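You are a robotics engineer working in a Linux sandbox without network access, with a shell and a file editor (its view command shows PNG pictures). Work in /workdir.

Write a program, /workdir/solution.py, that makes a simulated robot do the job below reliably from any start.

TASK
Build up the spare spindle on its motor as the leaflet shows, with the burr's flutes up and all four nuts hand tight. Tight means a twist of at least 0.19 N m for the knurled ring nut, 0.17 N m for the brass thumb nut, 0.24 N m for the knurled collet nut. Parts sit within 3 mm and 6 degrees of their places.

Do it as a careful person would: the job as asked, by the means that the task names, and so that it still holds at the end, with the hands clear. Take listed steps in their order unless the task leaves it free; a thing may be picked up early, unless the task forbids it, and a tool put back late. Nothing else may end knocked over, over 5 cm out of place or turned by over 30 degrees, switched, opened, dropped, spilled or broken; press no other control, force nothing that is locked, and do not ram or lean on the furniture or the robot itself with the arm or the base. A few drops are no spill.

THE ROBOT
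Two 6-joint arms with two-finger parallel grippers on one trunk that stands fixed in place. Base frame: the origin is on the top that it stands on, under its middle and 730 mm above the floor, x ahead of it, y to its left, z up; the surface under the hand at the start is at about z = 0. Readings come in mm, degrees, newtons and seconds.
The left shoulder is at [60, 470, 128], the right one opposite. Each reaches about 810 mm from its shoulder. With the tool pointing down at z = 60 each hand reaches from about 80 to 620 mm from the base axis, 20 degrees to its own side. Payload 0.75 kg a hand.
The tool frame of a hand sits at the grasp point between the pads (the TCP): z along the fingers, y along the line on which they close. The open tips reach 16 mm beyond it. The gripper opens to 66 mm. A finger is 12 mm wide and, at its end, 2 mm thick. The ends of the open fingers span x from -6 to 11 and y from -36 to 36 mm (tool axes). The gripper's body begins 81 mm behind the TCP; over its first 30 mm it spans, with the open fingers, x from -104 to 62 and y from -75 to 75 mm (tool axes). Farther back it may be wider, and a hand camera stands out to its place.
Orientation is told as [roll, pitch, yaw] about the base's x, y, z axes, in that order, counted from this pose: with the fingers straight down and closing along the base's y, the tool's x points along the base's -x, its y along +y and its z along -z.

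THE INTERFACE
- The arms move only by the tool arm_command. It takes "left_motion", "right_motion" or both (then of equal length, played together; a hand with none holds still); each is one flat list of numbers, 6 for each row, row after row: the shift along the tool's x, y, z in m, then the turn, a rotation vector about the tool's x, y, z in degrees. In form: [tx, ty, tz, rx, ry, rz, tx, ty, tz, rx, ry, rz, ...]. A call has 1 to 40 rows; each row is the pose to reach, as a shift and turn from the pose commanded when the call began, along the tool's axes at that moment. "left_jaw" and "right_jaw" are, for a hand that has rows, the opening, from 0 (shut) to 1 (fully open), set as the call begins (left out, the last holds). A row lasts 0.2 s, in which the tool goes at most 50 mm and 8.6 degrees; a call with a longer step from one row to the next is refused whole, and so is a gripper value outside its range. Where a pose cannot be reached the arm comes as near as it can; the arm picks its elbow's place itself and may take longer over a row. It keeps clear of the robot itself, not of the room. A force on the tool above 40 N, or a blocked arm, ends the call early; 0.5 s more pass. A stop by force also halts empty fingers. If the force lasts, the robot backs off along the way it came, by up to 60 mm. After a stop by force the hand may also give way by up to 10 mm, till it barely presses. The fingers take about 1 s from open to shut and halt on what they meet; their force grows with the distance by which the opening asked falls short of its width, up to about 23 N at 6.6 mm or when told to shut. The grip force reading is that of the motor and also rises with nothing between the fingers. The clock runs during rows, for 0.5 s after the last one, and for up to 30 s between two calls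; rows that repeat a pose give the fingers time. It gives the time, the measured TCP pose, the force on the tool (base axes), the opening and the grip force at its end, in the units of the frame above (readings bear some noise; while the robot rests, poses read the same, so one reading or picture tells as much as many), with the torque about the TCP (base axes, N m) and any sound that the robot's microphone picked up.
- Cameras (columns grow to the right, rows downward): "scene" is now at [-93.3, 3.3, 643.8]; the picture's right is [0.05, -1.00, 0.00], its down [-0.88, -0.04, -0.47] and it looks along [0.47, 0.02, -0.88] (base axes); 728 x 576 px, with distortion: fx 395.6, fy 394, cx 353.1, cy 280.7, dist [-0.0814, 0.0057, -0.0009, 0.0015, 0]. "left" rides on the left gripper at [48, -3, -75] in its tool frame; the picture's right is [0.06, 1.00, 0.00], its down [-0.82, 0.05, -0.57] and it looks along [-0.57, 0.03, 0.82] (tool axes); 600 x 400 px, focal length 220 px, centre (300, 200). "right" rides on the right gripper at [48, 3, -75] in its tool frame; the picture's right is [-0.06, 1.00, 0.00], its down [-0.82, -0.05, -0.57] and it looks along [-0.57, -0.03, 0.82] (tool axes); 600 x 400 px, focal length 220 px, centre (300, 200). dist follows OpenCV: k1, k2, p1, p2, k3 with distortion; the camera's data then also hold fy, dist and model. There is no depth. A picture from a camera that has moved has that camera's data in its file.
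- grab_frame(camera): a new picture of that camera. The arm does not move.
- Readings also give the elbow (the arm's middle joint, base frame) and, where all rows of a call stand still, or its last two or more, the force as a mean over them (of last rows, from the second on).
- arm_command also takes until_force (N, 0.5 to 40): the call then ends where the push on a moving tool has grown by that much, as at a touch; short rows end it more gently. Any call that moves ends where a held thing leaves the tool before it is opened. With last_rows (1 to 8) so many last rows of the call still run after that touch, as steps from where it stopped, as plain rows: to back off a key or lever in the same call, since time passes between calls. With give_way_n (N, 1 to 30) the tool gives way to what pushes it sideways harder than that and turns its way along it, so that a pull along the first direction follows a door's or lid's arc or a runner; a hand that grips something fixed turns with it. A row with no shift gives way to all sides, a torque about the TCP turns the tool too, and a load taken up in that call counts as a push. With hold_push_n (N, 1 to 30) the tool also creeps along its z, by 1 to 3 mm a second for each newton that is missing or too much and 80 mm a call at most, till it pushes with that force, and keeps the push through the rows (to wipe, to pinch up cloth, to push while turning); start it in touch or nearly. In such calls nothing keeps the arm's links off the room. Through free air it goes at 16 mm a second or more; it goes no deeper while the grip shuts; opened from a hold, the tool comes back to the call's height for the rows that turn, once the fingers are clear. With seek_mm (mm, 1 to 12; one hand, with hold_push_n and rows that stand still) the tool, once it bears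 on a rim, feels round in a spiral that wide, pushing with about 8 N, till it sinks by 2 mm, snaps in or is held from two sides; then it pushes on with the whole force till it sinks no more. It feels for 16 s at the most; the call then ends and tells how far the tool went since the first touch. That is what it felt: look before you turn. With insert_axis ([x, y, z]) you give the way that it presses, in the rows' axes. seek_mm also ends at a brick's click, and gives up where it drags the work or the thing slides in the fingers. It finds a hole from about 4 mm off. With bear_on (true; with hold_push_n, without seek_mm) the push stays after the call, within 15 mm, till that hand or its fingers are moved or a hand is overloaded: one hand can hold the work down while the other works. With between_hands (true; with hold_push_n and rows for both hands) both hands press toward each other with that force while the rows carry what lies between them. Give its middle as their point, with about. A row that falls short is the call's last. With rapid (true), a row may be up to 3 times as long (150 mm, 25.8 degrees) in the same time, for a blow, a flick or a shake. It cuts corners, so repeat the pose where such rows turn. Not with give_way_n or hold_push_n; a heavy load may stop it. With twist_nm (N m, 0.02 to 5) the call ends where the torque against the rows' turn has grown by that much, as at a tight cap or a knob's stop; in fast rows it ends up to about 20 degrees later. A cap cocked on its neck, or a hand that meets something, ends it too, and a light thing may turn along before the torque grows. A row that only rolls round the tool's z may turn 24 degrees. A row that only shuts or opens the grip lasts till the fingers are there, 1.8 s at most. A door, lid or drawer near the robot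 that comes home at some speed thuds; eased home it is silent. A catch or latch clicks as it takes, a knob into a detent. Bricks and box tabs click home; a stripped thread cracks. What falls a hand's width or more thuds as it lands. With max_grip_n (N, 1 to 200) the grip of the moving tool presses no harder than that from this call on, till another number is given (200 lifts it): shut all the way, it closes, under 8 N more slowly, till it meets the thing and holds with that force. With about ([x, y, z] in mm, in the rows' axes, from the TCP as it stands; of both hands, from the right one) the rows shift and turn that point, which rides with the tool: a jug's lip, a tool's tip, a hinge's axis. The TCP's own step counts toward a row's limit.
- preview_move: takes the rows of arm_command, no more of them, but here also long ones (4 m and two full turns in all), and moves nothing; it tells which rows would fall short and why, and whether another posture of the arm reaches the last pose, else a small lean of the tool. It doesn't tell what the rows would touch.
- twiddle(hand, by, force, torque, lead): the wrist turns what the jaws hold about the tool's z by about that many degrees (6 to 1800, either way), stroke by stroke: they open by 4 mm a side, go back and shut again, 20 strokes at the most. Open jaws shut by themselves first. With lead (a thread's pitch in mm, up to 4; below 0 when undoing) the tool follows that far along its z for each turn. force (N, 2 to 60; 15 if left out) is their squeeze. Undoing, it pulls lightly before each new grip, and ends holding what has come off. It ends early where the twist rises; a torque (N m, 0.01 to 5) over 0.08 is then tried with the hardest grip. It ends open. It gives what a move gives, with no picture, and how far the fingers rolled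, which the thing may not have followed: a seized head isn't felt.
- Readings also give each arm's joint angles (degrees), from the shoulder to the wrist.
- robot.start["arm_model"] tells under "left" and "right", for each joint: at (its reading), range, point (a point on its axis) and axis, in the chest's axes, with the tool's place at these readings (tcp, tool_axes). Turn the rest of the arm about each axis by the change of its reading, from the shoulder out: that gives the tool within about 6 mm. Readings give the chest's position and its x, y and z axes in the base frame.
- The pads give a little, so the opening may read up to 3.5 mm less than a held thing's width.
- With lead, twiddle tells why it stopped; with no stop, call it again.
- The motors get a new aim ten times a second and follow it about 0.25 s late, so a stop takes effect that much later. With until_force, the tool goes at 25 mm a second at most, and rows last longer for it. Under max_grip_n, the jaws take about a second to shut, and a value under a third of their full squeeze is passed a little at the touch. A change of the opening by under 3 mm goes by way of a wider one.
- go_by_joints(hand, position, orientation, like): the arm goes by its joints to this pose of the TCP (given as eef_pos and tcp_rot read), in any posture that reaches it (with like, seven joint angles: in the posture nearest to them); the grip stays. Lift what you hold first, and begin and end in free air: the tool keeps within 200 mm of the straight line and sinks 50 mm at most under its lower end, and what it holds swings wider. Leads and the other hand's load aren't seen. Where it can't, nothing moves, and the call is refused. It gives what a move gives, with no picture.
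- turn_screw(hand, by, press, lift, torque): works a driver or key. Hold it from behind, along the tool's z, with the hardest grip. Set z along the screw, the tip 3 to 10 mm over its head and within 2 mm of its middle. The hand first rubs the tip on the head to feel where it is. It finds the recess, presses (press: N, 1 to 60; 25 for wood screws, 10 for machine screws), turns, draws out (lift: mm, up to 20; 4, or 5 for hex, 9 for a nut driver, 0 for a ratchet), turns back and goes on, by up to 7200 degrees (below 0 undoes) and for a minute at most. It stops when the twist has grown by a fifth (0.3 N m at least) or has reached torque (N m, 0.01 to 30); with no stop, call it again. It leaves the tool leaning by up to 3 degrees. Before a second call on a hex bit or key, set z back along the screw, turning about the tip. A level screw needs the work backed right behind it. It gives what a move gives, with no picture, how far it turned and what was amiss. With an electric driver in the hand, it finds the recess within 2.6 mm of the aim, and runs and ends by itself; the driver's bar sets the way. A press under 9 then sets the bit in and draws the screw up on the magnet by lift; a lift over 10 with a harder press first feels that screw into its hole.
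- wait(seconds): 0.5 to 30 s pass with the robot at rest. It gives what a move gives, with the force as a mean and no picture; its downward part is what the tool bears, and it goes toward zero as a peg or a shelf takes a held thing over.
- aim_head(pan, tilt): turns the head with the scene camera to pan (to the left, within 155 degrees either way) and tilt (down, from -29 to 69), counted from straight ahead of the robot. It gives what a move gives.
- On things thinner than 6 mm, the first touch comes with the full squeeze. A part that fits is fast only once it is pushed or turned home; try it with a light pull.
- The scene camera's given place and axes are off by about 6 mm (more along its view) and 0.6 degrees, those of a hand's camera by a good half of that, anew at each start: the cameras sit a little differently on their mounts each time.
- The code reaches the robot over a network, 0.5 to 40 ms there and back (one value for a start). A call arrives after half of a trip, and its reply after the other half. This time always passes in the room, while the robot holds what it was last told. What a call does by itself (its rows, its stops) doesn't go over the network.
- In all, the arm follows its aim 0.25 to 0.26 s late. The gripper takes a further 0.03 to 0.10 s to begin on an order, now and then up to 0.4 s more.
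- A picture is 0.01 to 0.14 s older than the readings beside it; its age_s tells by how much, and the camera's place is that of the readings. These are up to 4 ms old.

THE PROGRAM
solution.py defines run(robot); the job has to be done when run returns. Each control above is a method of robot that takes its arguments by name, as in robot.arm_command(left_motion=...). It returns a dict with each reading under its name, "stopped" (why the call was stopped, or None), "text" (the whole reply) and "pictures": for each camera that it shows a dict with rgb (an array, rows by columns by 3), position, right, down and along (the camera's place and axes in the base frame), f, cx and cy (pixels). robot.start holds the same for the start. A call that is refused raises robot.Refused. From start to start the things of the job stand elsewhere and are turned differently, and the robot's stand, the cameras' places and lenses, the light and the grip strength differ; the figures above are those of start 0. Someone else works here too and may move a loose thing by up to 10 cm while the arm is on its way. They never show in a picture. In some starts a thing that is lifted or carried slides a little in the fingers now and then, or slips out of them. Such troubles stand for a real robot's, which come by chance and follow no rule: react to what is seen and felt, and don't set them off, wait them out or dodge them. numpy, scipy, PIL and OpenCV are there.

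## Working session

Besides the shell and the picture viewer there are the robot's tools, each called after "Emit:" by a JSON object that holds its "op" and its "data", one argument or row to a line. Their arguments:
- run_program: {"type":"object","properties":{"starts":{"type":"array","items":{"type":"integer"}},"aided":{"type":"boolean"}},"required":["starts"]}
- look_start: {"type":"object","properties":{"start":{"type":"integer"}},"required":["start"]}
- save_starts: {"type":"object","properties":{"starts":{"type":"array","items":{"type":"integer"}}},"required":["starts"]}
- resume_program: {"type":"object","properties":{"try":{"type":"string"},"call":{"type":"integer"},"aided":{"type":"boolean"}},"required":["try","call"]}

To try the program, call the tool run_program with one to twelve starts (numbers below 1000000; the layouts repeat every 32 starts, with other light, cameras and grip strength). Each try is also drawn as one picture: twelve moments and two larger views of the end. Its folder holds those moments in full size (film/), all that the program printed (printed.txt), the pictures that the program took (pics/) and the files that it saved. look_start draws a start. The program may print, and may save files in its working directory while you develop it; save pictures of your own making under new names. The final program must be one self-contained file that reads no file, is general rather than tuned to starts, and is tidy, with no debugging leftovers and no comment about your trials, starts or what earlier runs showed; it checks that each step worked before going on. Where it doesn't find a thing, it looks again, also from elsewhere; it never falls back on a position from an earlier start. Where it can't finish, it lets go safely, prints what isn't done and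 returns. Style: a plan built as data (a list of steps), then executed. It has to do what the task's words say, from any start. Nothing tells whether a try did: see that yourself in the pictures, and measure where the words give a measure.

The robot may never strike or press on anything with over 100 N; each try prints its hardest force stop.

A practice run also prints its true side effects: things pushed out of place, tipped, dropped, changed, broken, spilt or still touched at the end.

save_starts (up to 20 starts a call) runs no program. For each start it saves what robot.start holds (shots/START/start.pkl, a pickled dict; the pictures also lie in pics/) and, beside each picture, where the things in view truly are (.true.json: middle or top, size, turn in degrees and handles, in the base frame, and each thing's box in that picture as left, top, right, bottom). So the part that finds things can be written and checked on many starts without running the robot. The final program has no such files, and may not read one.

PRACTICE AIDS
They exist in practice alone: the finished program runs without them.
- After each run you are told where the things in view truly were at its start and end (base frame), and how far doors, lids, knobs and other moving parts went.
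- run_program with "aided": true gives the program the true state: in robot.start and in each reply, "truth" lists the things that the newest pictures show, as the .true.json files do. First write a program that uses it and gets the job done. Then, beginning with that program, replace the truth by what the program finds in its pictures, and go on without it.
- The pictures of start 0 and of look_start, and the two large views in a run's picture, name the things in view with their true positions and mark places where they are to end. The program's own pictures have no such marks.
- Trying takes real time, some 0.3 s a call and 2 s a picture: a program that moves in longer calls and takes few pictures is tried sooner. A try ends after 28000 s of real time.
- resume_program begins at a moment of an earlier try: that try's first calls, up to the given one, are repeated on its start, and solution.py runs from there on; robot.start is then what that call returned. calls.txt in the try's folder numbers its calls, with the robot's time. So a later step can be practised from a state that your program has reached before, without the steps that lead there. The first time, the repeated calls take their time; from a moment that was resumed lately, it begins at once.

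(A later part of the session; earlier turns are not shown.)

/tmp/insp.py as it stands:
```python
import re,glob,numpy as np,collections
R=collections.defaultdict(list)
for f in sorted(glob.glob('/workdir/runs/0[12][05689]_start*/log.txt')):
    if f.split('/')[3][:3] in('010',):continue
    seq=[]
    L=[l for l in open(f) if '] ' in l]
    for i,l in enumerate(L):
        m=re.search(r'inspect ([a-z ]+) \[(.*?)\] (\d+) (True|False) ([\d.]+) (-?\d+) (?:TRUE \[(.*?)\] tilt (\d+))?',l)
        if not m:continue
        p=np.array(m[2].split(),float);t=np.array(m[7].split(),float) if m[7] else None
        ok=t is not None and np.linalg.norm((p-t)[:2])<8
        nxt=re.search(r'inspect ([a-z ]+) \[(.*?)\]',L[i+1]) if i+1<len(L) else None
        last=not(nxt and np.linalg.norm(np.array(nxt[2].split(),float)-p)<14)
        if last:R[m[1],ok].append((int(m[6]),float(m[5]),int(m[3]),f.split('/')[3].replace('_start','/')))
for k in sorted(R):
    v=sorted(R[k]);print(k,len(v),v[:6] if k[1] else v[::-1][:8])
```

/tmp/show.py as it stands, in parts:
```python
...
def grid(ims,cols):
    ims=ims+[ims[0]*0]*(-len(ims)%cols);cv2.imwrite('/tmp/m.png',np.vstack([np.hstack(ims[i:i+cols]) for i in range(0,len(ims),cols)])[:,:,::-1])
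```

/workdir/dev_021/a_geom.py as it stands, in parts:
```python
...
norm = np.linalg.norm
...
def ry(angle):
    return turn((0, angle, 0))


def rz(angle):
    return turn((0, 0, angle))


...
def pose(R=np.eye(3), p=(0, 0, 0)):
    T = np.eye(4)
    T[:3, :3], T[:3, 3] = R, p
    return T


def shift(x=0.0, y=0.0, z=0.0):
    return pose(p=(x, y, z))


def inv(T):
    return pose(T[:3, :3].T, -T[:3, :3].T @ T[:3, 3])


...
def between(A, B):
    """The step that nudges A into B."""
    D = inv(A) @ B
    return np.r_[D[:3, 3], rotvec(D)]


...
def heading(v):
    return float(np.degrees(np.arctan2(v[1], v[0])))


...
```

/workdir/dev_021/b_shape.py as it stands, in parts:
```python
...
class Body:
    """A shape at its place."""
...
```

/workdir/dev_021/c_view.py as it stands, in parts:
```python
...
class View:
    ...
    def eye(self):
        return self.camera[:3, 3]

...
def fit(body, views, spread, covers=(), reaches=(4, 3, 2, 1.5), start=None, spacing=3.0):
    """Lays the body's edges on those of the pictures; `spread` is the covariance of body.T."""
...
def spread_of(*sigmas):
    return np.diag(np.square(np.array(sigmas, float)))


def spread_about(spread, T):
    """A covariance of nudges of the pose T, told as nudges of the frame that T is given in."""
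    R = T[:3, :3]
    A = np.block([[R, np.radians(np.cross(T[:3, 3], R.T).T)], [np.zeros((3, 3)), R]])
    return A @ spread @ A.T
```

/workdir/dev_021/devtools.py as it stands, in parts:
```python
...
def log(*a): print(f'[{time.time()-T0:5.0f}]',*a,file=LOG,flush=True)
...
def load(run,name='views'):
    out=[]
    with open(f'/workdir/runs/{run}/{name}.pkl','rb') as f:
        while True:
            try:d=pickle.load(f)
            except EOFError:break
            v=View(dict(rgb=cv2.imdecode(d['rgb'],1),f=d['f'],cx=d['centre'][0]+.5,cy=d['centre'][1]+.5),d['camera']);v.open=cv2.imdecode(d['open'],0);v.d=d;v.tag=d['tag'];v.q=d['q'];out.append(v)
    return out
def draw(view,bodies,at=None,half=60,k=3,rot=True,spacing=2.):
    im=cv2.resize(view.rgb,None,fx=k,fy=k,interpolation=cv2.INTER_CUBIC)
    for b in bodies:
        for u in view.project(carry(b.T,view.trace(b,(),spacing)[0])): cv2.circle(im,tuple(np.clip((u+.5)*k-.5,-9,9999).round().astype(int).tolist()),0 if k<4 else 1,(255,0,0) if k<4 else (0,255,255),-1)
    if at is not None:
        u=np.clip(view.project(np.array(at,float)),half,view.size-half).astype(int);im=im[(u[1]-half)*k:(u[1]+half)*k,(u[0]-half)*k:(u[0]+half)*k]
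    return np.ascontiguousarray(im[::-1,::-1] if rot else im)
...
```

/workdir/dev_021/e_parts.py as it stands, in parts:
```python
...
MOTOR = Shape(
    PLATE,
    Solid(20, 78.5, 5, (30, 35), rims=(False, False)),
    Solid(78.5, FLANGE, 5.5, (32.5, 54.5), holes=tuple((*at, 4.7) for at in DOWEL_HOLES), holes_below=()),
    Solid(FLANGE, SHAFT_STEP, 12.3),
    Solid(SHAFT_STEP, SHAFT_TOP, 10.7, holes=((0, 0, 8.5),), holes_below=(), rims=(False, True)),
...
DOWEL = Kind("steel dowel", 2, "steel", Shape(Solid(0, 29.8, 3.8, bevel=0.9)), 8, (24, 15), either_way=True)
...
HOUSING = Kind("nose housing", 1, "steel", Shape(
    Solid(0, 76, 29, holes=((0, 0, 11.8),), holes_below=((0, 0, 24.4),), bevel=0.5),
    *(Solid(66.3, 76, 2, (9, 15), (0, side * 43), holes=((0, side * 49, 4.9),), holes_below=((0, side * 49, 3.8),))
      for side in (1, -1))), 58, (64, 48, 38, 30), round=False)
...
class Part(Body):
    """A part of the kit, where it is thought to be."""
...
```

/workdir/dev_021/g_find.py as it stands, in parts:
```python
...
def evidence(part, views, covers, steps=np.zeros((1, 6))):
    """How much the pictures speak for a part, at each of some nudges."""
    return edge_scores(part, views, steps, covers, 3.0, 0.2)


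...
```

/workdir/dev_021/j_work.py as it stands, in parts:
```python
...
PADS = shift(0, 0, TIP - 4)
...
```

```bash
cd /workdir && cat dev/devtools.py dev/c_view.py; cat /tmp/show.py
```

```text
import sys,pickle,time,json
from k_main import *
import a_geom,j_work,i_bench
np.set_printoptions(suppress=True,linewidth=200,precision=2)
LOG=open('log.txt','a');T0=time.time()
def log(*a): print(f'[{time.time()-T0:5.0f}]',*a,file=LOG,flush=True)
N=[0]
def keep(view,tag,**k):
    N[0]+=1;d=dict(rgb=cv2.imencode('.png',view.rgb)[1],open=cv2.imencode('.png',view.open)[1],f=view.f,centre=view.centre,camera=view.camera,q=getattr(view,'q',None),tag=tag,**k)
    with open('views.pkl','ab') as f: pickle.dump(d,f)
def keep_look(b,arm,view,covers):
    K={id(k.shape):k.name for k in KINDS};M=[t for t in getattr(b.robot,'last',[]) if t['name']=='spindle motor']
    d=dict(rgb=cv2.imencode('.png',view.rgb)[1],open=cv2.imencode('.png',view.open)[1],f=view.f,centre=view.centre,camera=view.camera,q=view.q,tag='look',hand=arm.hand,root=arm.root,lens=arm.lens,n=b.robot.n,
           covers=[(K[id(c.shape)],c.T.copy(),getattr(c,'fitted',None)) for c in covers],motor=b.motor.T.copy(),truth=M and (np.array(M[0]['centre'])-b.m,M[0]['yaw'],M[0]['tilt']),load=arm.load and arm.load.kind.name)
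    with open('looks.pkl','ab') as f: pickle.dump(d,f)
def load(run,name='views'):
    out=[]
    with open(f'/workdir/runs/{run}/{name}.pkl','rb') as f:
        while True:
            try:d=pickle.load(f)
            except EOFError:break
            v=View(dict(rgb=cv2.imdecode(d['rgb'],1),f=d['f'],cx=d['centre'][0]+.5,cy=d['centre'][1]+.5),d['camera']);v.open=cv2.imdecode(d['open'],0);v.d=d;v.tag=d['tag'];v.q=d['q'];out.append(v)
    return out
def draw(view,bodies,at=None,half=60,k=3,rot=True,spacing=2.):
    im=cv2.resize(view.rgb,None,fx=k,fy=k,interpolation=cv2.INTER_CUBIC)
    for b in bodies:
        for u in view.project(carry(b.T,view.trace(b,(),spacing)[0])): cv2.circle(im,tuple(np.clip((u+.5)*k-.5,-9,9999).round().astype(int).tolist()),0 if k<4 else 1,(255,0,0) if k<4 else (0,255,255),-1)
    if at is not None:
        u=np.clip(view.project(np.array(at,float)),half,view.size-half).astype(int);im=im[(u[1]-half)*k:(u[1]+half)*k,(u[0]-half)*k:(u[0]+half)*k]
    return np.ascontiguousarray(im[::-1,::-1] if rot else im)
sys.path.insert(0,'/workdir');from mont import mont
class Rec:
    """Logs every call of the robot to calls.jsonl and keeps the newest truth."""
    def __init__(s,robot):
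        s.robot=robot;s.start=robot.start;s.Refused=robot.Refused;s.f=open('calls.jsonl','a');s.truth={};s.n=0;s.take(robot.start)
    def take(s,r):
        T=r.get('truth') or []
        for t in T:
            for k in [k for k,u in s.truth.items() if u['name']==t['name'] and (norm(np.subtract(u['centre'],t['centre']))<4 or not any(w in t['name'] for w in('dowel','bearing','thumb')))]: del s.truth[k]
        for t in T: s.truth[t['name'],tuple(t['centre'])]=t
        if T: s.last=T
    def __getattr__(s,name):
        def call(**k):
            r=getattr(s.robot,name)(**k);s.n+=1;s.take(r)
            extra=[l for l in r.get('text','').split('\n') if not l.startswith(('left_','right_','left joints','right joints','time:','chest','head pan')) and 'stops so far' not in l]
            if name=='preview_move': return r
            d={a:b for a,b in r.items() if a not in('text','pictures','truth')};d.update(call=name,n=s.n,args={a:(b if not a.endswith('motion') else np.round(b,5).tolist()) for a,b in k.items()},extra=extra)
            s.f.write(json.dumps(d,default=lambda x:np.asarray(x).tolist())+'\n');s.f.flush()
            if name not in('grab_frame','aim_head') and (r.get('stopped') or extra): 'as much as was asked' in str(r.get('stopped')) and name=='arm_command' or log('  #',s.n,name,(' | '.join(extra) or r['stopped'])[:400])
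            return r
        return call

import builtins
builtins.keep_look=keep_look;builtins.log=log;builtins.keep=keep
class P(pickle.Pickler):
    def persistent_id(s,o):
        if isinstance(o,Kind):return('k',o.name)
        if isinstance(o,Rec):return('r',0)
        if isinstance(o,View):return('v',0)
        if o is RIG:return('g',0)
        if isinstance(o,Shape):
            for k in KINDS:
                if o is k.shape:return('s',k.name)
def save(o,name):
    with open(name,'wb') as f:P(f).dump(o)
def restore(name,robot):
    K={k.name:k for k in KINDS}
    class U(pickle.Unpickler):
        def persistent_load(s,i):return {'k':lambda:K[i[1]],'s':lambda:K[i[1]].shape,'r':lambda:robot,'g':lambda:RIG,'v':lambda:None}[i[0]]()
    return U(open(name,'rb')).load()
def true(b,kind,near):
    L=[t for t in b.robot.last if t['name']==kind.name]
    if not L:return 'unseen'
    t=min(L,key=lambda t:norm(t['centre']-b.m-near));return f"TRUE {np.array(t['centre'])-b.m} tilt {t['tilt']} yaw {t['yaw']}"
builtins.true=true
def seed(b):
    b.m=np.array([t for t in b.robot.truth.values() if t['name']=='spindle motor'][0]['centre'])*(1,1,0)
    pickle.dump((b.robot.truth,b.m,b.stand),open('truth.pkl','wb'))
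    for t in b.robot.truth.values():
        for k in KINDS:
            if k.name==t['name']:
                p=np.array(t['centre'])-b.m;vs=sorted([v for v in b.views if v.shows(p[None]+(0,0,10),[b.rig])[0]],key=lambda v:norm(v.eye-p))[:3]
                part=locate(k,vs,p[:2],3,[b.rig]) if vs else Part(k,rested(k.shape,np.eye(3),p[:2]))
                if t['tilt']<3 and part.tilt>170: part.T=part.T@shift(z=k.shape.high[2])@FLIP
                b.parts.append(part)

def begin(robot,run,call):
    robot=Rec(robot);robot.n=call;b=restore(f'/workdir/runs/{run}/state{call}.pkl',robot);robot.last=getattr(b,'last',[]);return robot,b
def mark(b):
    b.last=b.robot.last;save(b,f'state{b.robot.n}.pkl');log('== state',b.robot.n,'t',b.arms['left'].reply['time'],b.arms['right'].reply['time'])
from b_shape import *

# ---------------------------------------------------------------- pictures


class View:
    """One picture, and where its camera stood."""

    def __init__(self, picture, camera):
        self.f, self.centre = picture["f"], np.array([picture["cx"], picture["cy"]]) - 0.5
        self.camera = camera
        rgb = np.ascontiguousarray(picture["rgb"][:, :, :3])
        if picture.get("dist") is not None:
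            given, plain = (np.array([[self.f, 0, self.centre[0]], [0, fy, self.centre[1]], [0, 0, 1]])
                            for fy in (picture.get("fy", self.f), self.f))
            rgb = cv2.undistort(rgb, given, np.array(picture["dist"], float), None, plain)
        self.rgb = rgb
        self.size = np.array(rgb.shape[1::-1])
        self.unmask()

    @property
    def eye(self):
        return self.camera[:3, 3]

    @property
    def soft(self):
        return cv2.GaussianBlur(self.rgb.astype(np.float32), (0, 0), 0.6)

    def project(self, points):
        q = carry(inv(self.camera), points)
        return np.where(q[..., 2:] > 5, q[..., :2] / np.maximum(q[..., 2:], 5) * self.f + self.centre, -1e4)

    def rays(self, uv):
        uv = (np.asarray(uv, float) - self.centre) / self.f
        return np.concatenate([uv, np.ones_like(uv[..., :1])], -1) @ self.camera[:3, :3].T

    def on_level(self, uv, z):
        rays = self.rays(uv)
        return self.eye + rays * (z - self.eye[2]) / np.minimum(rays[..., 2:], -1e-6)

    def read(self, image, uv):
        u, v = (np.clip(uv[..., k] + 0.5, 0, self.size[k] - 1).astype(np.int32) for k in (0, 1))
        return image[v, u]

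    def outline(self, points, grow=0):
        """A mask of the hull of the points."""
        uv, mask = self.project(points), np.zeros_like(self.open)
        uv = np.clip(uv[uv[:, 0] > -1e4], -9000, 9000)
        if len(uv) > 2:
            hull = cv2.convexHull(uv.round().astype(np.int32))
            cv2.fillConvexPoly(mask, hull, 1)
            cv2.polylines(mask, [hull], True, 1, 2 * grow + 1)
        return mask

    def shows(self, points, covers=(), masked_too=False):
        uv = self.project(points)
        seen = ((uv > 0) & (uv < self.size)).all(1) if masked_too else self.read(self.open, uv) > 0
        for body in covers:
            if seen.any():
                seen[seen] = ~body.hides(points[seen], self.eye)
        return seen

    def unmask(self):
        self.open = np.pad(np.ones(self.size[::-1] - 8, np.uint8), 4)
        self.__dict__.pop("grain", None)

    def discount(self, bodies, covers=()):
        """Masks the edges of these bodies, so that they do not pass for those of other things."""
        lines = np.zeros_like(self.open)
        for body in bodies:
            for uv in self.project(carry(body.T, self.trace(body, [*bodies, *covers], 1.5)[0])):
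                cv2.circle(lines, uv.round().astype(int).tolist(), 2, 1, -1)
        self.open = self.open & (1 - lines)
        self.__dict__.pop("grain", None)

    def grain(self):
        """At each pixel a vector: its length tells how clear the edge is, its angle is twice the edge's."""
        light = np.log(cv2.GaussianBlur(self.soft, (0, 0), 0.7) + 25)
        plain = light.mean(2, keepdims=True)
        light = 0.6 * plain + 4 * (light - plain)
        gx, gy = (cv2.Sobel(light, -1, k, 1 - k, scale=1 / 8) for k in (1, 0))
        xx, yy, xy = (cv2.transform(a * b, np.ones((1, 3))) for a, b in ((gx, gx), (gy, gy), (gx, gy)))
        scale = self.open / (xx + yy + 0.05 ** 2)
        return cv2.GaussianBlur(cv2.merge([(xx - yy) * scale, 2 * xy * scale]), (0, 0), 1.0)

    @functools.lru_cache(6)
    def tones(self):
        """The picture with changes of hue, which shadows do not make, brought out."""
        soft = self.soft
        light = np.log(soft + 25)
        return 0.8 * soft.mean(2, keepdims=True) + 400 * (light - light.mean(2, keepdims=True))

    def trace(self, body, covers=(), spacing=3.0, masked_too=False):
        """The body's edges that this picture should show, in the body's frame."""
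        eye = carry(inv(body.T), self.eye)
        step = 1.2 ** round(math.log(max(spacing * norm(eye - body.shape.middle) / self.f, 1.0), 1.2))
        points, tangents = body.shape.edges(eye, step)
        keep = self.shows(carry(body.T, points), covers, masked_too)
        return points[keep], tangents[keep]

    def linearise(self, T, points, tangents):
        """Pixels and normals of edge points, and how the pixels move as the body is nudged."""
        X = inv(self.camera) @ T
        q = carry(X, points)
        depth = np.maximum(q[:, 2:], 5)
        flat = q[:, :2] / depth
        by_shift = (X[None, :2, :3] - flat[:, :, None] * X[2, :3]) * (self.f / depth)[:, :, None]
        by_turn = np.radians(np.cross(points[:, None], by_shift))
        along = unit((by_shift * tangents[:, None]).sum(2))
        return flat * self.f + self.centre, along[:, ::-1] * (1, -1), np.concatenate([by_shift, by_turn], 2)

    def nearest_edges(self, uv, normals, reach):
        """For each pixel the way along its normal to an edge, and how clear that edge is."""
        s = np.arange(-reach - 1, reach + 1.01, 0.5)
        at = (uv[:, None] + s[None, :, None] * normals[:, None]).astype(np.float32)
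        colours = cv2.remap(self.tones(), at, None, cv2.INTER_CUBIC, borderMode=cv2.BORDER_REPLICATE)
        slope = norm(colours[:, 2:] - colours[:, :-2], axis=2)
        peak = (slope[:, 1:-1] >= slope[:, 2:]) & (slope[:, 1:-1] > slope[:, :-2])
        merit = peak * np.minimum(slope[:, 1:-1], 25) * np.exp(-(s[2:-2] / reach) ** 2)
        i, k = np.arange(len(uv)), merit.argmax(1) + 1
        before, top, after = slope[i, k - 1], slope[i, k], slope[i, k + 1]
        way = s[k + 1] + 0.25 * (before - after) / np.minimum(before - 2 * top + after, -1e-6)
        return np.clip(way, -reach, reach), np.clip((top - 2) / 8, 0, 1) * (merit.max(1) > 0)


def edge_scores(body, views, steps, covers=(), spacing=4.0, toll=0.0):
    """For each nudge of the body, how much edge lies under its edges, less a toll for each point that is in sight."""
    scores = np.zeros(len(steps))
    for view in views:
        points, tangents = view.trace(body, covers, spacing, toll > 0)
        uv, normals, moves = view.linearise(body.T, points, tangents)
        twice = np.c_[normals[:, 0] ** 2 - normals[:, 1] ** 2, 2 * normals[:, 0] * normals[:, 1]].astype(np.float32)
        if len(points):
            moved = cv2.gemm(steps.astype(np.float32), moves.reshape(-1, 6).T.astype(np.float32), 1, None, 0)
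            moved = moved.reshape(len(steps), -1, 2) + uv.astype(np.float32)
            scores += np.einsum("mnk,nk->m", cv2.remap(view.grain, moved, None, cv2.INTER_NEAREST), twice)
            if toll:
                scores -= toll * cv2.remap(view.open, moved, None, cv2.INTER_NEAREST).sum(1)
    return scores


@dataclass
class Fit:
    T: np.ndarray
    sharpness: np.ndarray     # inverse covariance that the edges alone give
    share: float              # of the edge points that were found
    count: int


def fit(body, views, spread, covers=(), reaches=(4, 3, 2, 1.5), start=None, spacing=3.0):
    """Lays the body's edges on those of the pictures; `spread` is the covariance of body.T."""
    T, belief = body.T if start is None else start, np.linalg.inv(spread)
    for index, reach in enumerate(reaches):
        if index in (0, len(reaches) - 2):
            traces = [(view, *view.trace(Body(body.shape, T), covers, spacing)) for view in views]
        rows = []
        for view, points, tangents in traces:
            if len(points):
                uv, normals, moves = view.linearise(T, points, tangents)
                rows.append(((moves * normals[:, :, None]).sum(1), *view.nearest_edges(uv, normals, reach)))
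        if not rows:
            return Fit(T, np.zeros((6, 6)), 0.0, 0)
        J, way, clear = (np.concatenate(part) for part in zip(*rows))
        step, pull = np.zeros(6), belief @ between(T, body.T)
        for _ in range(5):
            weight = clear / (1 + ((way - J @ step) / (0.2 + reach / 4)) ** 2) ** 2
            sharpness = J.T @ (J * weight[:, None])
            step = np.linalg.solve(sharpness + belief, J.T @ (weight * way) + pull)
        T = nudged(T, step)
    return Fit(T, sharpness, float(np.mean(clear * (np.abs(way - J @ step) < 0.7))), len(way))


def scatter(spread, count):
    """Nudges drawn from a covariance, the same ones at each call."""
    return np.random.default_rng(0).multivariate_normal(np.zeros(6), spread, count, method="eigh")


def spread_of(*sigmas):
    return np.diag(np.square(np.array(sigmas, float)))


def spread_about(spread, T):
    """A covariance of nudges of the pose T, told as nudges of the frame that T is given in."""
    R = T[:3, :3]
    A = np.block([[R, np.radians(np.cross(T[:3, 3], R.T).T)], [np.zeros((3, 3)), R]])
    return A @ spread @ A.T
import sys;sys.path.insert(0,'/workdir/dev')
from devtools import *
K={k.name:k for k in KINDS}
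def crops(run,sel,half=60,k=3):
    V=load(run);out=[]
    for i,v in enumerate(V):
        if 'bodies' in v.d and sel(i,v):
            n,T=v.d['bodies'][0];b=Part(K[n],T);im=draw(v,[b],b.middle,half,k);cv2.putText(im,f'{i} {v.tag}',(2,12),0,.45,(255,255,0));out.append(im)
    return out
def grid(ims,cols):
    ims=ims+[ims[0]*0]*(-len(ims)%cols);cv2.imwrite('/tmp/m.png',np.vstack([np.hstack(ims[i:i+cols]) for i in range(0,len(ims),cols)])[:,:,::-1])
```

```bash
cd /tmp && export OPENBLAS_NUM_THREADS=1 && sed -i 's/0\[12\]\[05689\]/0[12][015689]/' /tmp/insp.py && python /tmp/insp.py | cut -c1-330; cat > /tmp/a.py <<'E'
from show import *
V=load('021_start122');out=[]
for i,v in enumerate(V):
    if v.tag=='inspect' and v.d['bodies'][0][0]=='steel dowel' and norm(v.d['bodies'][0][1][:2,3]-(-87,-300))<25:
        b=Part(DOWEL,v.d['bodies'][0][1]);out.append(draw(v,[],b.middle,45,4))
grid(out[:9],3)
E
python /tmp/a.py
```

```text
('ball bearing', np.False_) 3 [(48, 0.5, 42, '021/54'), (-20, 0.06, 90, '018/16'), (-23, 0.22, 90, '021/54')]
('ball bearing', np.True_) 77 [(131, 0.7, 0, '018/16'), (134, 0.7, 0, '020/16'), (137, 0.7, 0, '020/101'), (140, 0.71, 0, '021/122'), (141, 0.72, 0, '021/63'), (142, 0.72, 1, '020/107')]
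('brass spacer', np.True_) 41 [(51, 0.62, 0, '016/27'), (52, 0.62, 0, '016/18'), (53, 0.63, 0, '016/27'), (53, 0.64, 0, '020/101'), (53, 0.66, 0, '016/8'), (54, 0.62, 0, '018/16')]
('brass thumb nut', np.False_) 2 [(-3, 0.3, 0, '018/29'), (-11, 0.18, 15, '019/19')]
('brass thumb nut', np.True_) 145 [(24, 0.64, 0, '016/42'), (24, 0.64, 90, '018/23'), (25, 0.59, 90, '018/23'), (25, 0.64, 0, '016/42'), (25, 0.75, 0, '016/18'), (31, 0.49, 0, '018/23')]
('dust ring', np.True_) 33 [(52, 0.64, 0, '018/9'), (53, 0.66, 0, '016/0'), (54, 0.65, 0, '016/42'), (59, 0.51, 0, '018/0'), (63, 0.7, 0, '020/101'), (66, 0.73, 0, '016/1')]
('end shield', np.True_) 51 [(109, 0.42, 0, '018/20'), (137, 0.76, 0, '020/101'), (164, 0.82, 0, '019/27'), (172, 0.75, 0, '021/8'), (172, 0.85, 0, '018/27'), (175, 0.83, 0, '020/16')]
('gold trimming burr', np.False_) 1 [(33, 0.78, 18, '020/117')]
('gold trimming burr', np.True_) 32 [(35, 0.63, 1, '018/4'), (40, 0.71, 0, '020/101'), (41, 0.7, 0, '018/0'), (43, 0.73, 0, '018/9'), (44, 0.72, 1, '020/23'), (46, 0.79, 1, '016/1')]
('knurled collet nut', np.True_) 31 [(47, 0.64, 0, '018/0'), (50, 0.63, 0, '021/28'), (53, 0.68, 0, '018/4'), (58, 0.72, 0, '016/42'), (63, 0.72, 0, '020/101'), (63, 0.72, 0, '021/38')]
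('knurled ring nut', np.True_) 35 [(45, 0.68, 0, '020/107'), (54, 0.41, 1, '020/101'), (62, 0.66, 0, '016/1'), (65, 0.68, 0, '020/101'), (68, 0.69, 0, '018/23'), (69, 0.73, 0, '016/27')]
('nose housing', np.False_) 1 [(-38, 0.13, 90, '018/0')]
('nose housing', np.True_) 57 [(4, 0.35, 10, '020/107'), (107, 0.74, 90, '018/23'), (113, 0.68, 0, '020/107'), (114, 0.77, 0, '020/108'), (115, 0.7, 0, '020/101'), (120, 0.71, 0, '020/117')]
('spring collet', np.False_) 2 [(-15, 0.02, 84, '021/28'), (-17, 0.24, 51, '020/108')]
('spring collet', np.True_) 40 [(13, 0.48, 84, '018/4'), (31, 0.74, 0, '016/42'), (33, 0.6, 0, '018/4'), (33, 0.78, 0, '018/0'), (33, 0.84, 0, '018/2'), (34, 0.8, 0, '020/120')]
('steel dowel', np.False_) 71 [(35, 0.74, 28, '018/8'), (27, 0.85, 90, '018/8'), (25, 0.91, 47, '018/23'), (24, 0.63, 31, '018/8'), (23, 0.62, 90, '018/8'), (21, 0.65, 90, '020/8'), (19, 0.91, 42, '018/8'), (19, 0.8, 90, '016/8')]
('steel dowel', np.True_) 104 [(10, 0.4, 90, '020/122'), (11, 0.56, 90, '018/8'), (15, 0.68, 0, '018/8'), (16, 0.65, 90, '020/122'), (17, 0.44, 90, '020/122'), (18, 0.5, 68, '020/122')]
```

View /tmp/m.png

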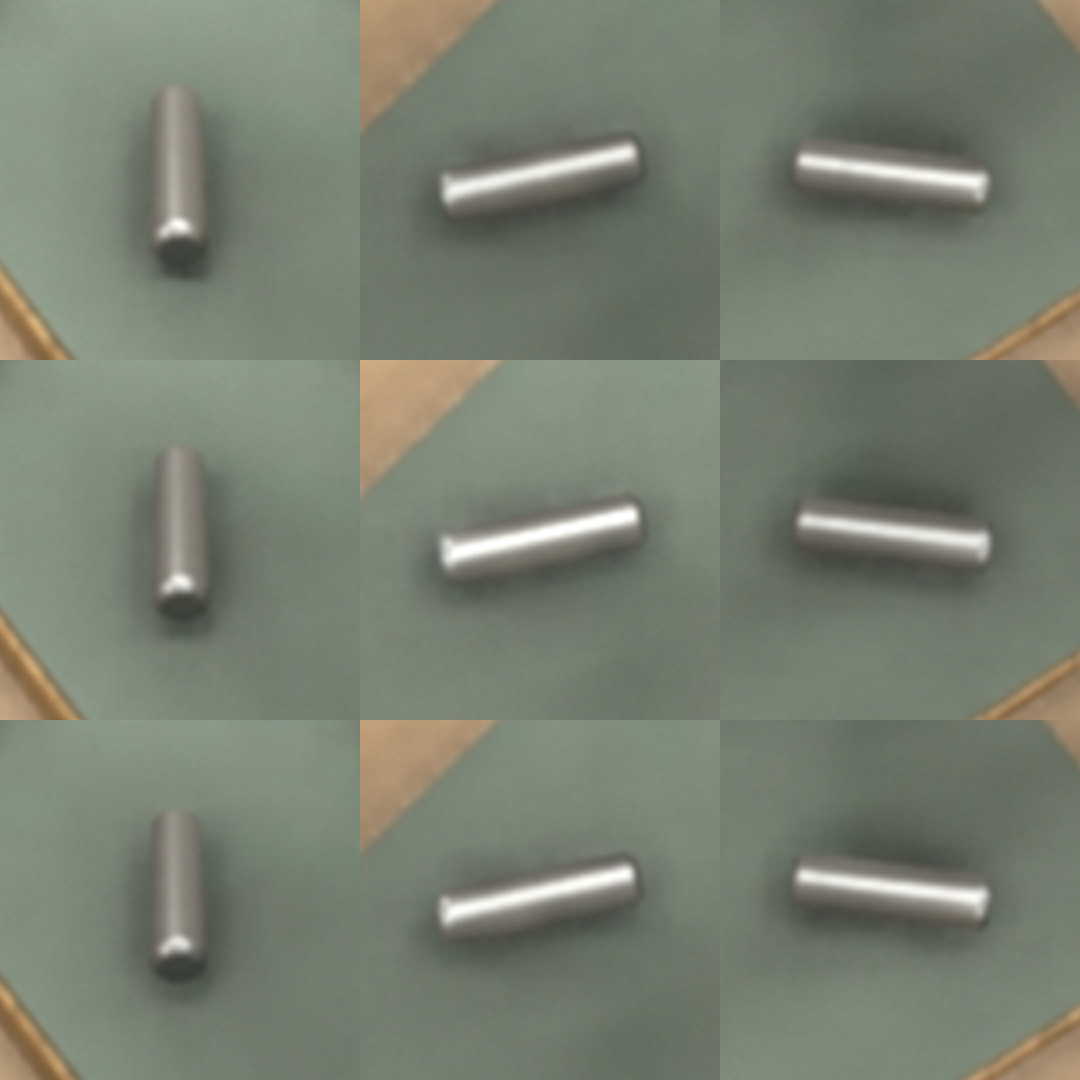

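```bash
cd /workdir && for s in 28 63; do /tmp/L 021 $s "^== nose" "^== brass" | grep -v "fits" | cut -c1-150 | awk '/^ down/{if($0~/ 1[0-3][0-9]\.[0-9] \[/)print;next}{print}' | head -75; echo; done
```

```text
== nose housing (599.4, 382)
 inspect nose housing [-205.03 169.65 28.86] 90 True 0.82 112 TRUE [-206. 170. 29.] tilt 90 yaw 104.0
 inspect nose housing [-205.14 169.67 28.65] 90 True 0.76 240 TRUE [-206. 170. 29.] tilt 90 yaw 104.0
 grip nose housing left 11.5 lean 60 [34.91 -0. 29.2 ] to [0 0] 1 [-109. 1. 137. 40. 56. 26.] [ -83. 21. 96. 65. 69. -109.]
 close 0.9 [ 0.08 0.08 0.24 -0.1 -0.15 -0.58] 0.93 TRUE [-206. 170. 29.] tilt 90 yaw 104.0
 at [ 0.07 -0.56 0.7 0.1 0.07 -0.14] [1.5, 3.0, 1.4]
 shut 57.6 [-0.02 0.12 1.1 0.15 0.1 0.14]
 held foot [ -0.96 0.67 227.94] mid [ -0.19 0.42 265.93] 1.2 TRUE [ 0. 0. 266.] tilt 2 yaw -96.0
 down 5.5 [-0.09 -0.09] 136.7 [-0.4, -0.5, -0.3] 0.2
 down 2.4 [-0.02 -0.59] 134.3 [0.0, 0.2, 0.0] 0.1
 down 2.0 [-0.34 0.11] 132.3 [0.2, -0.2, 1.0] 0.1
 down 2.5 [-0.15 -0.32] 129.8 [-0.3, -0.6, -0.5] 0.1
 down 2.9 [-0.26 0.04] 126.8 [-0.6, -1.2, 0.7] 0.1
 down 2.0 [ 0.15 -0.2 ] 124.8 [-0.1, -0.4, 1.3] 0.1
 down 0.1 [ 0.49 -0.51] 124.8 [-2.0, 0.3, 2.6] 0.3
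 down -0.1 [ 0.76 -0.55] 124.8 [-1.4, 0.0, 5.7] 0.7
 down 0.1 [ 0.96 -0.54] 124.7 [-3.5, 1.8, 8.9] 1.3
 held foot [ 0.76 -1.01 123.85] mid [ 0.53 -1. 161.85] 0.4 TRUE [ 0. -1. 162.] tilt 0 yaw -97.0
 peck 126.8
 down 2.1 [0.5 0.48] 124.7 [0.6, -1.1, 0.4] 0.3
 down 0.4 [0.93 0.15] 124.3 [-1.0, 2.8, 3.2] 0.5
 down -0.0 [ 1.27 -0.05] 124.4 [-1.4, 0.1, 4.4] 0.7
 down -0.1 [ 1.64 -0.39] 124.4 [-1.8, 3.4, 6.6] 1.1
 held foot [ 1.35 -0.52 124.11] mid [ 0.92 -0.52 162.1 ] 0.6 TRUE [ 0. 0. 162.] tilt 1 yaw -96.0
 peck 124.9
 down 0.1 [ 0.47 -0.03] 124.8 [-0.5, -1.1, 3.1] 0.2
 down 0.2 [ 0.71 -0.03] 124.6 [-1.1, 0.0, 3.9] 0.2
 down -0.2 [ 1.18 -0.66] 124.8 [-1.4, 1.2, 5.8] 0.6
 held foot [ 1.1 -0.62 124.19] mid [ 0.71 -0.63 162.19] 0.6 TRUE [ 0. 0. 162.] tilt 1 yaw -96.0
 peck 126.1
 down 1.5 [0.16 0.18] 124.5 [0.5, 1.6, 1.0] 0.1
 down -0.0 [0.4 0.05] 124.6 [-0.7, -0.8, 3.6] 0.2
 down -0.0 [ 0.61 -0.16] 124.6 [-1.2, -0.1, 3.2] 0.3
 down -0.1 [ 1.6 -0.8] 124.7 [-1.2, 1.4, 7.0] 0.8
 held foot [ 1.29 -0.68 123.98] mid [ 0.85 -0.69 161.98] 0.7 TRUE [ 0. 0. 162.] tilt 1 yaw -96.0
 peck 125.0
 down 0.2 [ 0.91 -0.47] 124.9 [-0.6, 1.5, 2.7] 0.2
 down -0.1 [ 1.07 -0.7 ] 125.0 [-0.7, -1.4, 5.8] 0.5
 down 0.0 [ 1.13 -0.75] 125.0 [-3.2, 4.3, 7.1] 0.9
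 sits 0.44 0.73 [ 0.93 -0.64 124.66] 0.4
 TRUE [ 0. -1. 162.] tilt 0 yaw -96.0 (691.3, 459)
 TROUBLE the nose housing does not sit right (691.3, 459)
 sits 0.58 0.71 [ 0.08 -1.25 124.96] 0.4
 TRUE [ 0. -1. 162.] tilt 0 yaw -96.0 (708.2, 462)
 grip nose housing left 0.3 lean 20 [23.89 -0. 70.34] to [0 0] 1 [-63. 13. 81. 1. 66. -3.] [-62. 14. 84. 0. 63. -2.]
 close 0.78 [-0.05 0.72 -0.72 0.47 0.24 -6.99] 0.71 TRUE [ 0. -1. 162.] tilt 0 yaw -96.0
 at [ 1.27 0.23 0.75 -0.01 0.24 -0.06] [0.9, 0.4, -3.8]
 shut 57.1 [ 0.29 -0.1 -0.5 0.02 0.14 0.03]
 held foot [ -0.22 -0.14 228.11] mid [ 0.16 -0.52 266.11] 0.8 TRUE [ 0. 0. 266.] tilt 1 yaw -91.0
 down 7.2 [0.1 0.57] 135.8 [3.9, -7.7, 0.4] 0.5
 down 2.4 [0.2 0.89] 133.4 [2.4, -3.5, -1.3] 0.3
 down 3.8 [-0.8 0.56] 129.6 [1.5, -5.1, -0.2] 0.5
 down 2.7 [-0.61 0.84] 126.9 [3.0, -7.2, -0.1] 0.5
 down 1.6 [-0.48 0.76] 125.3 [3.2, -5.1, 0.6] 0.4
 down 1.3 [-0.59 0.55] 124.0 [2.6, -4.9, 0.6] 0.4
 down 0.9 [-0.56 0.37] 123.1 [2.7, -5.3, 0.3] 0.3
 down 2.0 [-0.47 0.35] 121.1 [4.0, -6.4, 1.2] 0.3
 down 1.0 [-0.44 0.38] 120.1 [2.4, -5.0, 0.4] 0.3
 down 2.7 [-0.28 0.39] 117.4 [2.9, -4.4, 0.7] 0.2
 down 2.9 [-0.52 0.47] 114.5 [2.3, -5.2, 0.7] 0.3
 down 2.5 [-0.2 0.28] 112.0 [0.7, -4.0, 0.5] 0.4
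 down 1.7 [-0.6 0.46] 110.3 [1.3, -4.4, 1.1] 0.4
 down 1.7 [-0.38 0.28] 108.6 [1.3, -3.0, 0.8] 0.4
 down 1.8 [-0.15 -0. ] 106.8 [1.8, -4.0, 1.5] 0.5
 down 1.9 [-0.19 -0.46] 104.9 [3.1, -5.3, 4.1] 0.6
 down 0.2 [-0.13 -1.1 ] 104.7 [2.7, -4.8, 7.9] 0.8
 sits 0.88 0.88 [ -0.28 -0.14 103.94] 0.2
 TRUE [ -1. 0. 142.] tilt 0 yaw -91.0 (755.1, 505)

== nose housing (744.8, 428)
 inspect nose housing [-80.06 156.82 49.75] 0 True 0.85 164 TRUE [-80. 157. 50.] tilt 0 yaw 33.0
 grip nose housing left 0.7 lean 10 [12.11 -0. 73.23] to [0 0] 1 [-76. -12. 132. -6. 52. 31.] [-75. 14. 82. 4. 76. -29.]
 close 0.86 [-0.43 0.19 -0.07 -0.2 0.03 -0.05] 0.76 TRUE [-80. 157. 50.] tilt 0 yaw 33.0
 at [ 0.17 0.69 0.11 0.08 -0.07 0.11] [0.5, -1.0, 3.2]
 shut 57.6 [ 0.08 0.41 0.62 -0.01 -0.17 0.12]
 held foot [ -0.47 1.1 235.72] mid [ -0.6 1.34 273.72] 0.4 TRUE [ -1. 1. 274.] tilt 0 yaw 90.0
 down 9.6 [0.64 0.26] 133.7 [2.1, -9.4, 1.5] 0.8
 down 2.4 [-0.49 0.35] 131.3 [1.9, -5.8, 1.3] 0.7
 down 2.2 [-0.35 -0.23] 129.1 [1.3, -5.7, 4.2] 0.6
 down -0.0 [-0.31 -0.29] 129.1 [1.4, -2.8, 2.8] 0.5
 down -0.0 [-0.26 -0.46] 129.1 [1.1, -5.7, 8.2] 0.3
 down -0.0 [-0.21 -0.41] 129.1 [0.9, -6.5, 10.0] 0.2
 held foot [ 0.43 -0.03 124.15] mid [ 0.37 -0.42 162.15] 0.6 TRUE [ 0. 0. 162.] tilt 0 yaw 95.0
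 peck 123.9
 down 0.1 [-0.06 0.07] 123.9 [1.2, -6.2, 6.2] 0.3
 down 0.1 [ 0.2 -0.24] 123.8 [0.7, -6.3, 7.8] 0.2
 held foot [ -0.39 0.75 123.79] mid [ -0.01 0.73 161.79] 0.6 TRUE [ 0. 1. 162.] tilt 1 yaw 95.0
 peck 126.3
 down 0.4 [ 0.4 -1.03] 126.0 [1.3, -5.2, 2.2] 0.3
 down 2.3 [ 0.49 -0.75] 123.7 [1.8, -5.2, 5.0] 0.3
 down -0.0 [ 0.49 -0.86] 123.7 [0.8, -5.1, 6.3] 0.4
 down 0.1 [ 0.53 -1.05] 123.6 [1.0, -5.3, 7.7] 0.7
 held foot [ -0.22 -0.61 124.11] mid [ 0.23 -0.59 162.11] 0.7 TRUE [ 0. -1. 162.] tilt 1 yaw 95.0
 peck 125.1
 down 1.1 [-0. -1.02] 124.0 [1.0, -4.9, 3.1] 0.2
 down -0.0 [-0. -1.12] 124.0 [1.4, -5.1, 5.3] 0.2
 down -0.0 [ 0.2 -1.37] 124.0 [-0.3, -4.8, 7.3] 0.4
 held foot [ -0.2 -1.02 124.15] mid [ 0.06 -1. 162.15] 0.4 TRUE [ 0. -1. 162.] tilt 0 yaw 95.0
 peck 125.3
 down 0.4 [-0.02 -0.46] 124.9 [0.5, -5.3, 1.0] 0.1
 down 0.6 [ 0.18 -0.61] 124.3 [1.0, -5.5, 5.5] 0.3
 down 0.0 [ 0.18 -0.61] 124.3 [2.2, -6.4, 5.1] 0.3
 down -0.0 [ 0.29 -0.74] 124.3 [1.6, -7.3, 5.5] 0.5
 sits 0.36 0.54 [ 0.28 -0.57 124.07] 0.2
 TRUE [ 0. -1. 162.] tilt 0 yaw 95.0 (804.5, 489)
 TROUBLE the nose housing does not sit right (804.5, 489)
 sits 0.67 0.73 [ 0.21 -0.35 124.5 ] 0.2
 TRUE [ 0. -1. 162.] tilt 0 yaw 95.0 (814.7, 491)
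 grip nose housing left 0.3 lean 10 [12.11 -0. 73.23] to [0 0] 1 [-73. 13. 80. -1. 78. 4.] [-73. 13. 83. -1. 75. 4.]
 close 0.85 [ 0.02 -0.56 -0.82 -0.28 0.4 5.85] 0.7 TRUE [ 0. -1. 162.] tilt 0 yaw 95.0
 at [ 1.02 -0.13 1.31 -0.06 0.33 -0.09] [0.3, 1.3, -4.3]
 shut 56.9 [ 0.95 -0.44 0.82 -0.03 0.33 0.11]
 held foot [ 1. 0.71 229.32] mid [ 1.14 0.2 267.32] 0.8 TRUE [ 1. 0. 267.] tilt 1 yaw 90.0
 down 7.0 [0.52 0.14] 135.9 [3.4, -9.4, 0.4] 0.5
 down 1.5 [-0.52 -0.17] 134.4 [1.5, -4.6, 0.3] 0.3
 down 1.8 [-0.46 0.03] 132.6 [1.8, -5.5, 0.7] 0.3
 down 1.9 [-0.47 -0.09] 130.7 [0.9, -4.3, 0.9] 0.3
 down 2.0 [-0.26 -0.17] 128.7 [1.7, -4.5, 1.0] 0.3
 down 2.3 [-0.48 0.28] 126.4 [0.5, -4.6, 1.4] 0.3
 down 2.4 [-0.18 -0.01] 124.0 [0.8, -5.5, 0.6] 0.3
 down 1.7 [-0.28 0.47] 122.3 [2.2, -4.5, 0.9] 0.3
 down 1.3 [-0.39 0.36] 121.0 [1.4, -5.2, 0.9] 0.3
 down 2.0 [-0.3 0.15] 119.0 [0.2, -5.8, 0.5] 0.3
 down 1.9 [-0.31 0.43] 117.1 [2.1, -5.6, 0.1] 0.3
 down 1.8 [-0.2 0.34] 115.3 [2.0, -6.5, 1.0] 0.2
 down 1.6 [-0.31 0.13] 113.7 [0.9, -5.5, 0.6] 0.2
 down 4.2 [0.15 0.23] 109.5 [1.0, -1.6, -0.6] 0.3
 down 0.8 [0.02 0.44] 108.7 [1.2, -2.3, 2.4] 0.4
 down 1.6 [0.11 0.32] 107.1 [0.2, -3.6, 1.7] 0.4
 down 1.0 [0.12 0.34] 106.1 [0.7, -3.9, 2.4] 0.4
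 down 1.5 [0.18 0.34] 104.6 [0.1, -3.2, 1.7] 0.5
 down 0.2 [0.21 0.33] 104.4 [1.8, -4.9, 3.7] 0.4
 sits 0.91 0.91 [ -0.1 0.11 103.57] 0.3
 TRUE [ 0. 1. 142.] tilt 0 yaw 90.0 (865.8, 538)
```

```bash
cd /tmp && export OPENBLAS_NUM_THREADS=1 && sed -n 1,113p /workdir/dev/e_parts.py | grep -n "" | sed -n 1,113p | cut -c1-200
```

```text
1:from d_arm import *
2:
3:# ---------------------------------------------------------------- the kit
4:
5:MAT, FLANGE, SHAFT_STEP, SHAFT_TOP, STUD_TOP = 12.0, 94.1, 164.5, 216.5, 190.5
6:STUDS, DOWEL_HOLES = ((0, 49), (0, -49)), ((28, 28), (-28, -28))
7:BURR_HOLE = (95, -290)
8:
9:BOARD = Solid(0, MAT, 1, (128, 338), (15.2, 0), rims=(False, True))
10:RACK = Solid(MAT, 24.2, 3, (17.2, 97), (95, -209.7), rims=(False, True), holes_below=(),
11:             holes=((95, -130, 4.1), (95, -180, 4.1), (95, -235, 7.5), (*BURR_HOLE, 4.1)))
12:PLATE = Solid(MAT, 20.2, 2, (56.9, 66.8), rims=(False, True))
13:KIT_BOARD = Shape(BOARD, RACK, Solid(MAT, 12.3, 0.2, (7, 75), (-103.8, 0), rims=(False, True)))
14:MOTOR = Shape(
15:    PLATE,
16:    Solid(20, 78.5, 5, (30, 35), rims=(False, False)),
17:    Solid(78.5, FLANGE, 5.5, (32.5, 54.5), holes=tuple((*at, 4.7) for at in DOWEL_HOLES), holes_below=()),
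18:    Solid(FLANGE, SHAFT_STEP, 12.3),
19:    Solid(SHAFT_STEP, SHAFT_TOP, 10.7, holes=((0, 0, 8.5),), holes_below=(), rims=(False, True)),
20:    *(Solid(FLANGE, STUD_TOP, 2.7, at=at) for at in STUDS))
21:BOLT_HEADS = Shape(*(Solid(20.2, 23, 5.5, at=at, lines=((23, 2.5),)) for at in itertools.product((-47.3, 47.3), (-57, 57))))
22:RIG = Shape(*KIT_BOARD.solids, *MOTOR.solids)
23:
24:SHEET = Shape(Solid(-3, 0, 0.2, (148.5, 210), (148.5, 0), rims=(False, True)))
25:SHEET_FOOT = Shape(Solid(0, 6, 1, (96, 210), (96, 0)))
26:SHEET_LEAN = pose(ry(-60.3), (0, 0, 6))
27:
28:
29:def ring(height, outer, inner, **more):
30:    return Solid(0, height, outer, holes=((0, 0, inner),), bevel=1.15, **more)
31:
32:
33:@dataclass(eq=False)
34:class Kind:
35:    """A sort of part. Its frame is at the middle of its foot, with z along its axis."""
36:    name: str
37:    count: int
38:    colour: str
39:    shape: Shape
40:    width: float                  # where it is pinched
41:    heights: tuple                # at which it may be pinched, the best one first
42:    either_way: bool = False      # it is the same upside down
43:    round: bool = True            # else it is the same after half a turn
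44:    lying: float = 90.0           # its tilt when it lies on its side
45:
46:
47:DOWEL = Kind("steel dowel", 2, "steel", Shape(Solid(0, 29.8, 3.8, bevel=0.9)), 8, (24, 15), either_way=True)
48:SHIELD = Kind("end shield", 1, "black", Shape(
49:    Solid(0, 10.2, 5, (33, 54.8), holes=tuple((*at, 4.3) for at in STUDS) + tuple((*at, 5) for at in DOWEL_HOLES),
50:          holes_below=()),
51:    Solid(10.2, 22, 23, holes=((0, 0, 13.5),), holes_below=())), 46, (17,), round=False)
52:BEARING = Kind("ball bearing", 2, "red", Shape(ring(12, 23.4, 12.7, lines=((12, 15.8), (12, 19.9), (0, 15.8), (0, 19.9)))),
53:               47, (7,), either_way=True)
54:SPACER = Kind("brass spacer", 1, "brass", Shape(ring(15.75, 16.95, 13)), 34, (9,), either_way=True)
55:RING_NUT = Kind("knurled ring nut", 1, "blue", Shape(ring(10.8, 19.6, 12.9)), 40, (6.5,), either_way=True)
56:HOUSING = Kind("nose housing", 1, "steel", Shape(
57:    Solid(0, 76, 29, holes=((0, 0, 11.8),), holes_below=((0, 0, 24.4),), bevel=0.5),
58:    *(Solid(66.3, 76, 2, (9, 15), (0, side * 43), holes=((0, side * 49, 4.9),), holes_below=((0, side * 49, 3.8),))
59:      for side in (1, -1))), 58, (64, 48, 38, 30), round=False)
60:THUMB_NUT = Kind("brass thumb nut", 2, "brass", Shape(
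61:    Solid(0, 4, 6.8, holes_below=((0, 0, 3.4),)),
62:    Solid(4, 14.7, 10.6, holes=((0, 0, 3.4),), holes_below=(), bevel=0.7)), 22, (10,))
63:DUST_RING = Kind("dust ring", 1, "orange", Shape(ring(9.75, 18.85, 11.2)), 38, (6,), either_way=True)
64:COLLET = Kind("spring collet", 1, "steel", Shape(
65:    Solid(0, 19, 6.2, r_top=8.5, holes_below=((0, 0, 4.5),), rims=(True, False)),
66:    Solid(19, 27, 8.5, r_top=7.95, holes=((0, 0, 3.2),), holes_below=(), rims=(False, True))), 17, (23, 15), lying=84)
67:BURR = Kind("gold trimming burr", 1, "purple", Shape(
68:    Solid(0, 35.5, 2.75), Solid(35.5, 41.1, 4.25), Solid(41.1, 61.9, 3.95, rims=(False, True))), 8, (52,), lying=88)
69:COLLET_NUT = Kind("knurled collet nut", 1, "black", Shape(
70:    Solid(0, 20, 15.65, holes_below=((0, 0, 11),)),
71:    Solid(20, 24, 14.7, r_top=14.15, holes=((0, 0, 5.5),), holes_below=(), rims=(False, True))), 32, (13,))
72:KINDS = (SHIELD, HOUSING, BEARING, RING_NUT, DUST_RING, BURR, SPACER, THUMB_NUT, COLLET_NUT, COLLET, DOWEL)
73:
74:
75:class Part(Body):
76:    """A part of the kit, where it is thought to be."""
77:
78:    def __init__(self, kind, T, flat=True):
79:        super().__init__(kind.shape, T)
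80:        self.kind, self.flat = kind, flat
81:        self.score, self.share, self.fitted = 0.0, 0.0, False
82:
83:    @property
84:    def tilt(self):
85:        tilt = angle(self.T[:3, 2], UP)
86:        return min(tilt, 180 - tilt) if self.kind.either_way else tilt
87:
88:    def meets(self, other):
89:        """Whether the two would take up the same room."""
90:        return Obstacles([other]).room(self.shape.cloud, self.T) < -3
91:
92:
93:def ground(xy):
94:    """The height of what a loose part would rest on."""
95:    heights = np.zeros(len(xy))
96:    for solid in (BOARD, RACK, PLATE):
97:        heights[(np.abs(xy - solid.at) < np.add(solid.core, solid.r)).all(1)] = solid.z1
98:    return heights
99:
100:
101:def rested(shape, R, xy):
102:    """The pose of a shape turned by R and let down with its middle over xy."""
103:    T = pose(R, np.r_[xy, 0] - R @ shape.middle)
104:    points = carry(T, shape.skin(4)[0])
105:    return shift(z=(ground(points[:, :2]) - points[:, 2]).max()) @ T
106:
107:
108:def fixtures(stand):
109:    """What the arms must keep off besides the kit: the table, the walls and the robot's own mast and feet."""
110:    room = Shape(Solid(-40, 0, 1, (900, 1200)), Solid(0, 1200, 1, (900, 50), (0, 640)), Solid(0, 1200, 1, (50, 1200), (430, 0)))
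111:    mast = Shape(Solid(0, 25, 58, at=(8, 0)), Solid(0, 700, 32))
112:    feet = Shape(*(Solid(0, top, r, at=tuple(SHOULDERS[hand][:2])) for hand in HANDS for top, r in ((15, 108), (110, 80), (190, 70))))
113:    return [Body(room, np.eye(4)), Body(mast, stand), Body(feet, stand)]
```

```bash
cd /tmp && export OPENBLAS_NUM_THREADS=1 && cat > /tmp/hs.py <<'E'
from show import *
import re,glob,j_work
def fit2(view, tool, load, covers, sp):
    body, into = Body(load.shape, tool @ load.T), inv(load.T) @ PADS
    slides, options = np.array([(x, 0, z) for x in range(-4, 5) for z in range(-8, 9)], float), []
    for pivot,spin in itertools.product(range(-32, 33, 4), (0,-5,5,-10,10) if sp else (0,)):
        held = Body(load.shape, tool @ PADS @ pose(ry(pivot)) @ inv(into) @ pose(rz(spin)))
        steps = slides @ (inv(tool) @ held.T)[:3, :3]
        scores = evidence(held, [view], covers, np.c_[steps, 0 * steps])
        scores = scores - abs(scores.max()) * (0.02 * norm(slides, axis=1) + 0.01 * abs(pivot) + 0.005*abs(spin))
        options.append((scores.max(), held.T @ shift(*steps[scores.argmax()])))
    fits = []
    for start, favour in ((body.T, 0.05), (max(options, key=lambda option: option[0])[1], 0.0)):
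        x, _, z, _, pivot, _ = np.abs(between(PADS, inv(tool) @ start @ into))
        spread = spread_about(spread_of(0.5 + x / 2, 0.3, 0.7 + z / 2, 0.8, 1.5 + pivot, 1), into)+spread_of(0,0,0,0,0,sp)
        found = fit(body, [view], spread, covers, (3, 3, 2, 1.5, 1.5), start, 2)
        fits.append((found.share + favour - 0.006 * pivot, found, spread))
    _, found, spread = max(fits, key=lambda entry: entry[0])
    return found
for r in sorted(glob.glob('/workdir/runs/02[01]_start*')):
    r=r.split('/')[-1]
    H=[l for l in open(f'/workdir/runs/{r}/log.txt') if 'held foot' in l]
    V=[v for v in load(r) if v.tag=='hand']
    if len(H)!=len(V):print(r,'mismatch');continue
    out=[]
    for v,l in zip(V,H):
        n,T=v.d['bodies'][0]
        if n!='nose housing' or 'yaw' not in l or T[2,2]<.9:continue
        yaw=float(l.split('yaw')[1]);ld=Part(HOUSING,v.d['prior'])
        e=lambda T:round((heading(T[:3,0])-yaw-90+90)%180-90,1)
        f=fit2(v,v.d['tool'],ld,[Body(MOTOR,np.eye(4))],4)
        out.append(f"{e(v.d['tool']@ld.T)}>{e(T)}>{e(f.T)}({f.share:.2f})")
    print(r,*out[:6],flush=True)
E
timeout 550 python /tmp/hs.py
```

```text
020_start101 0.4>0.4>0.4(0.67)
020_start107 -0.0>0.2>0.2(0.55) -0.2>-0.1>-0.1(0.55) -0.3>-0.0>-0.0(0.67) -2.3>-0.1>-0.8(0.49) -0.4>0.1>0.1(0.79)
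020_start108 1.8>0.1>0.0(0.65)
020_start113 -0.1>-0.4>-0.4(0.70)
020_start117 -0.1>-0.6>-0.6(0.71)
020_start120 -0.8>-0.4>-0.2(0.88) 0.2>0.2>0.2(0.68)
020_start122
020_start16 0.0>0.1>0.1(0.78)
020_start20 0.2>0.4>0.4(0.89) 0.2>0.3>0.3(0.69)
020_start23 0.8>0.5>0.2(0.90)
020_start28 2.0>1.7>-0.1(0.95) 1.6>1.3>0.3(0.86)
020_start8
021_start122 0.3>-0.3>-0.3(0.70)
021_start28 5.9>5.8>-0.8(0.92) 6.3>6.2>0.1(0.90) 5.5>5.5>-0.5(0.88) 5.6>5.5>-0.3(0.89) 6.0>5.9>0.3(0.88) 0.5>0.3>0.3(0.67)
021_start35 0.1>-0.1>-0.1(0.66)
021_start38 -0.1>-0.2>-0.2(0.78)
021_start39 0.1>0.1>0.1(0.63)
021_start47 -0.3>-0.2>-0.2(0.66)
021_start54 -0.4>-0.4>-0.4(0.77)
021_start57 -0.2>-0.4>-0.4(0.76)
021_start63 -0.3>-0.4>-0.4(0.76) -5.1>-4.8>-0.3(0.75) -4.7>-5.1>-0.2(0.75) -5.3>-5.1>-0.2(0.73) -5.2>-5.5>-0.2(0.73) 0.6>0.3>0.3(0.72)
021_start8 0.2>0.2>0.2(0.69)
```

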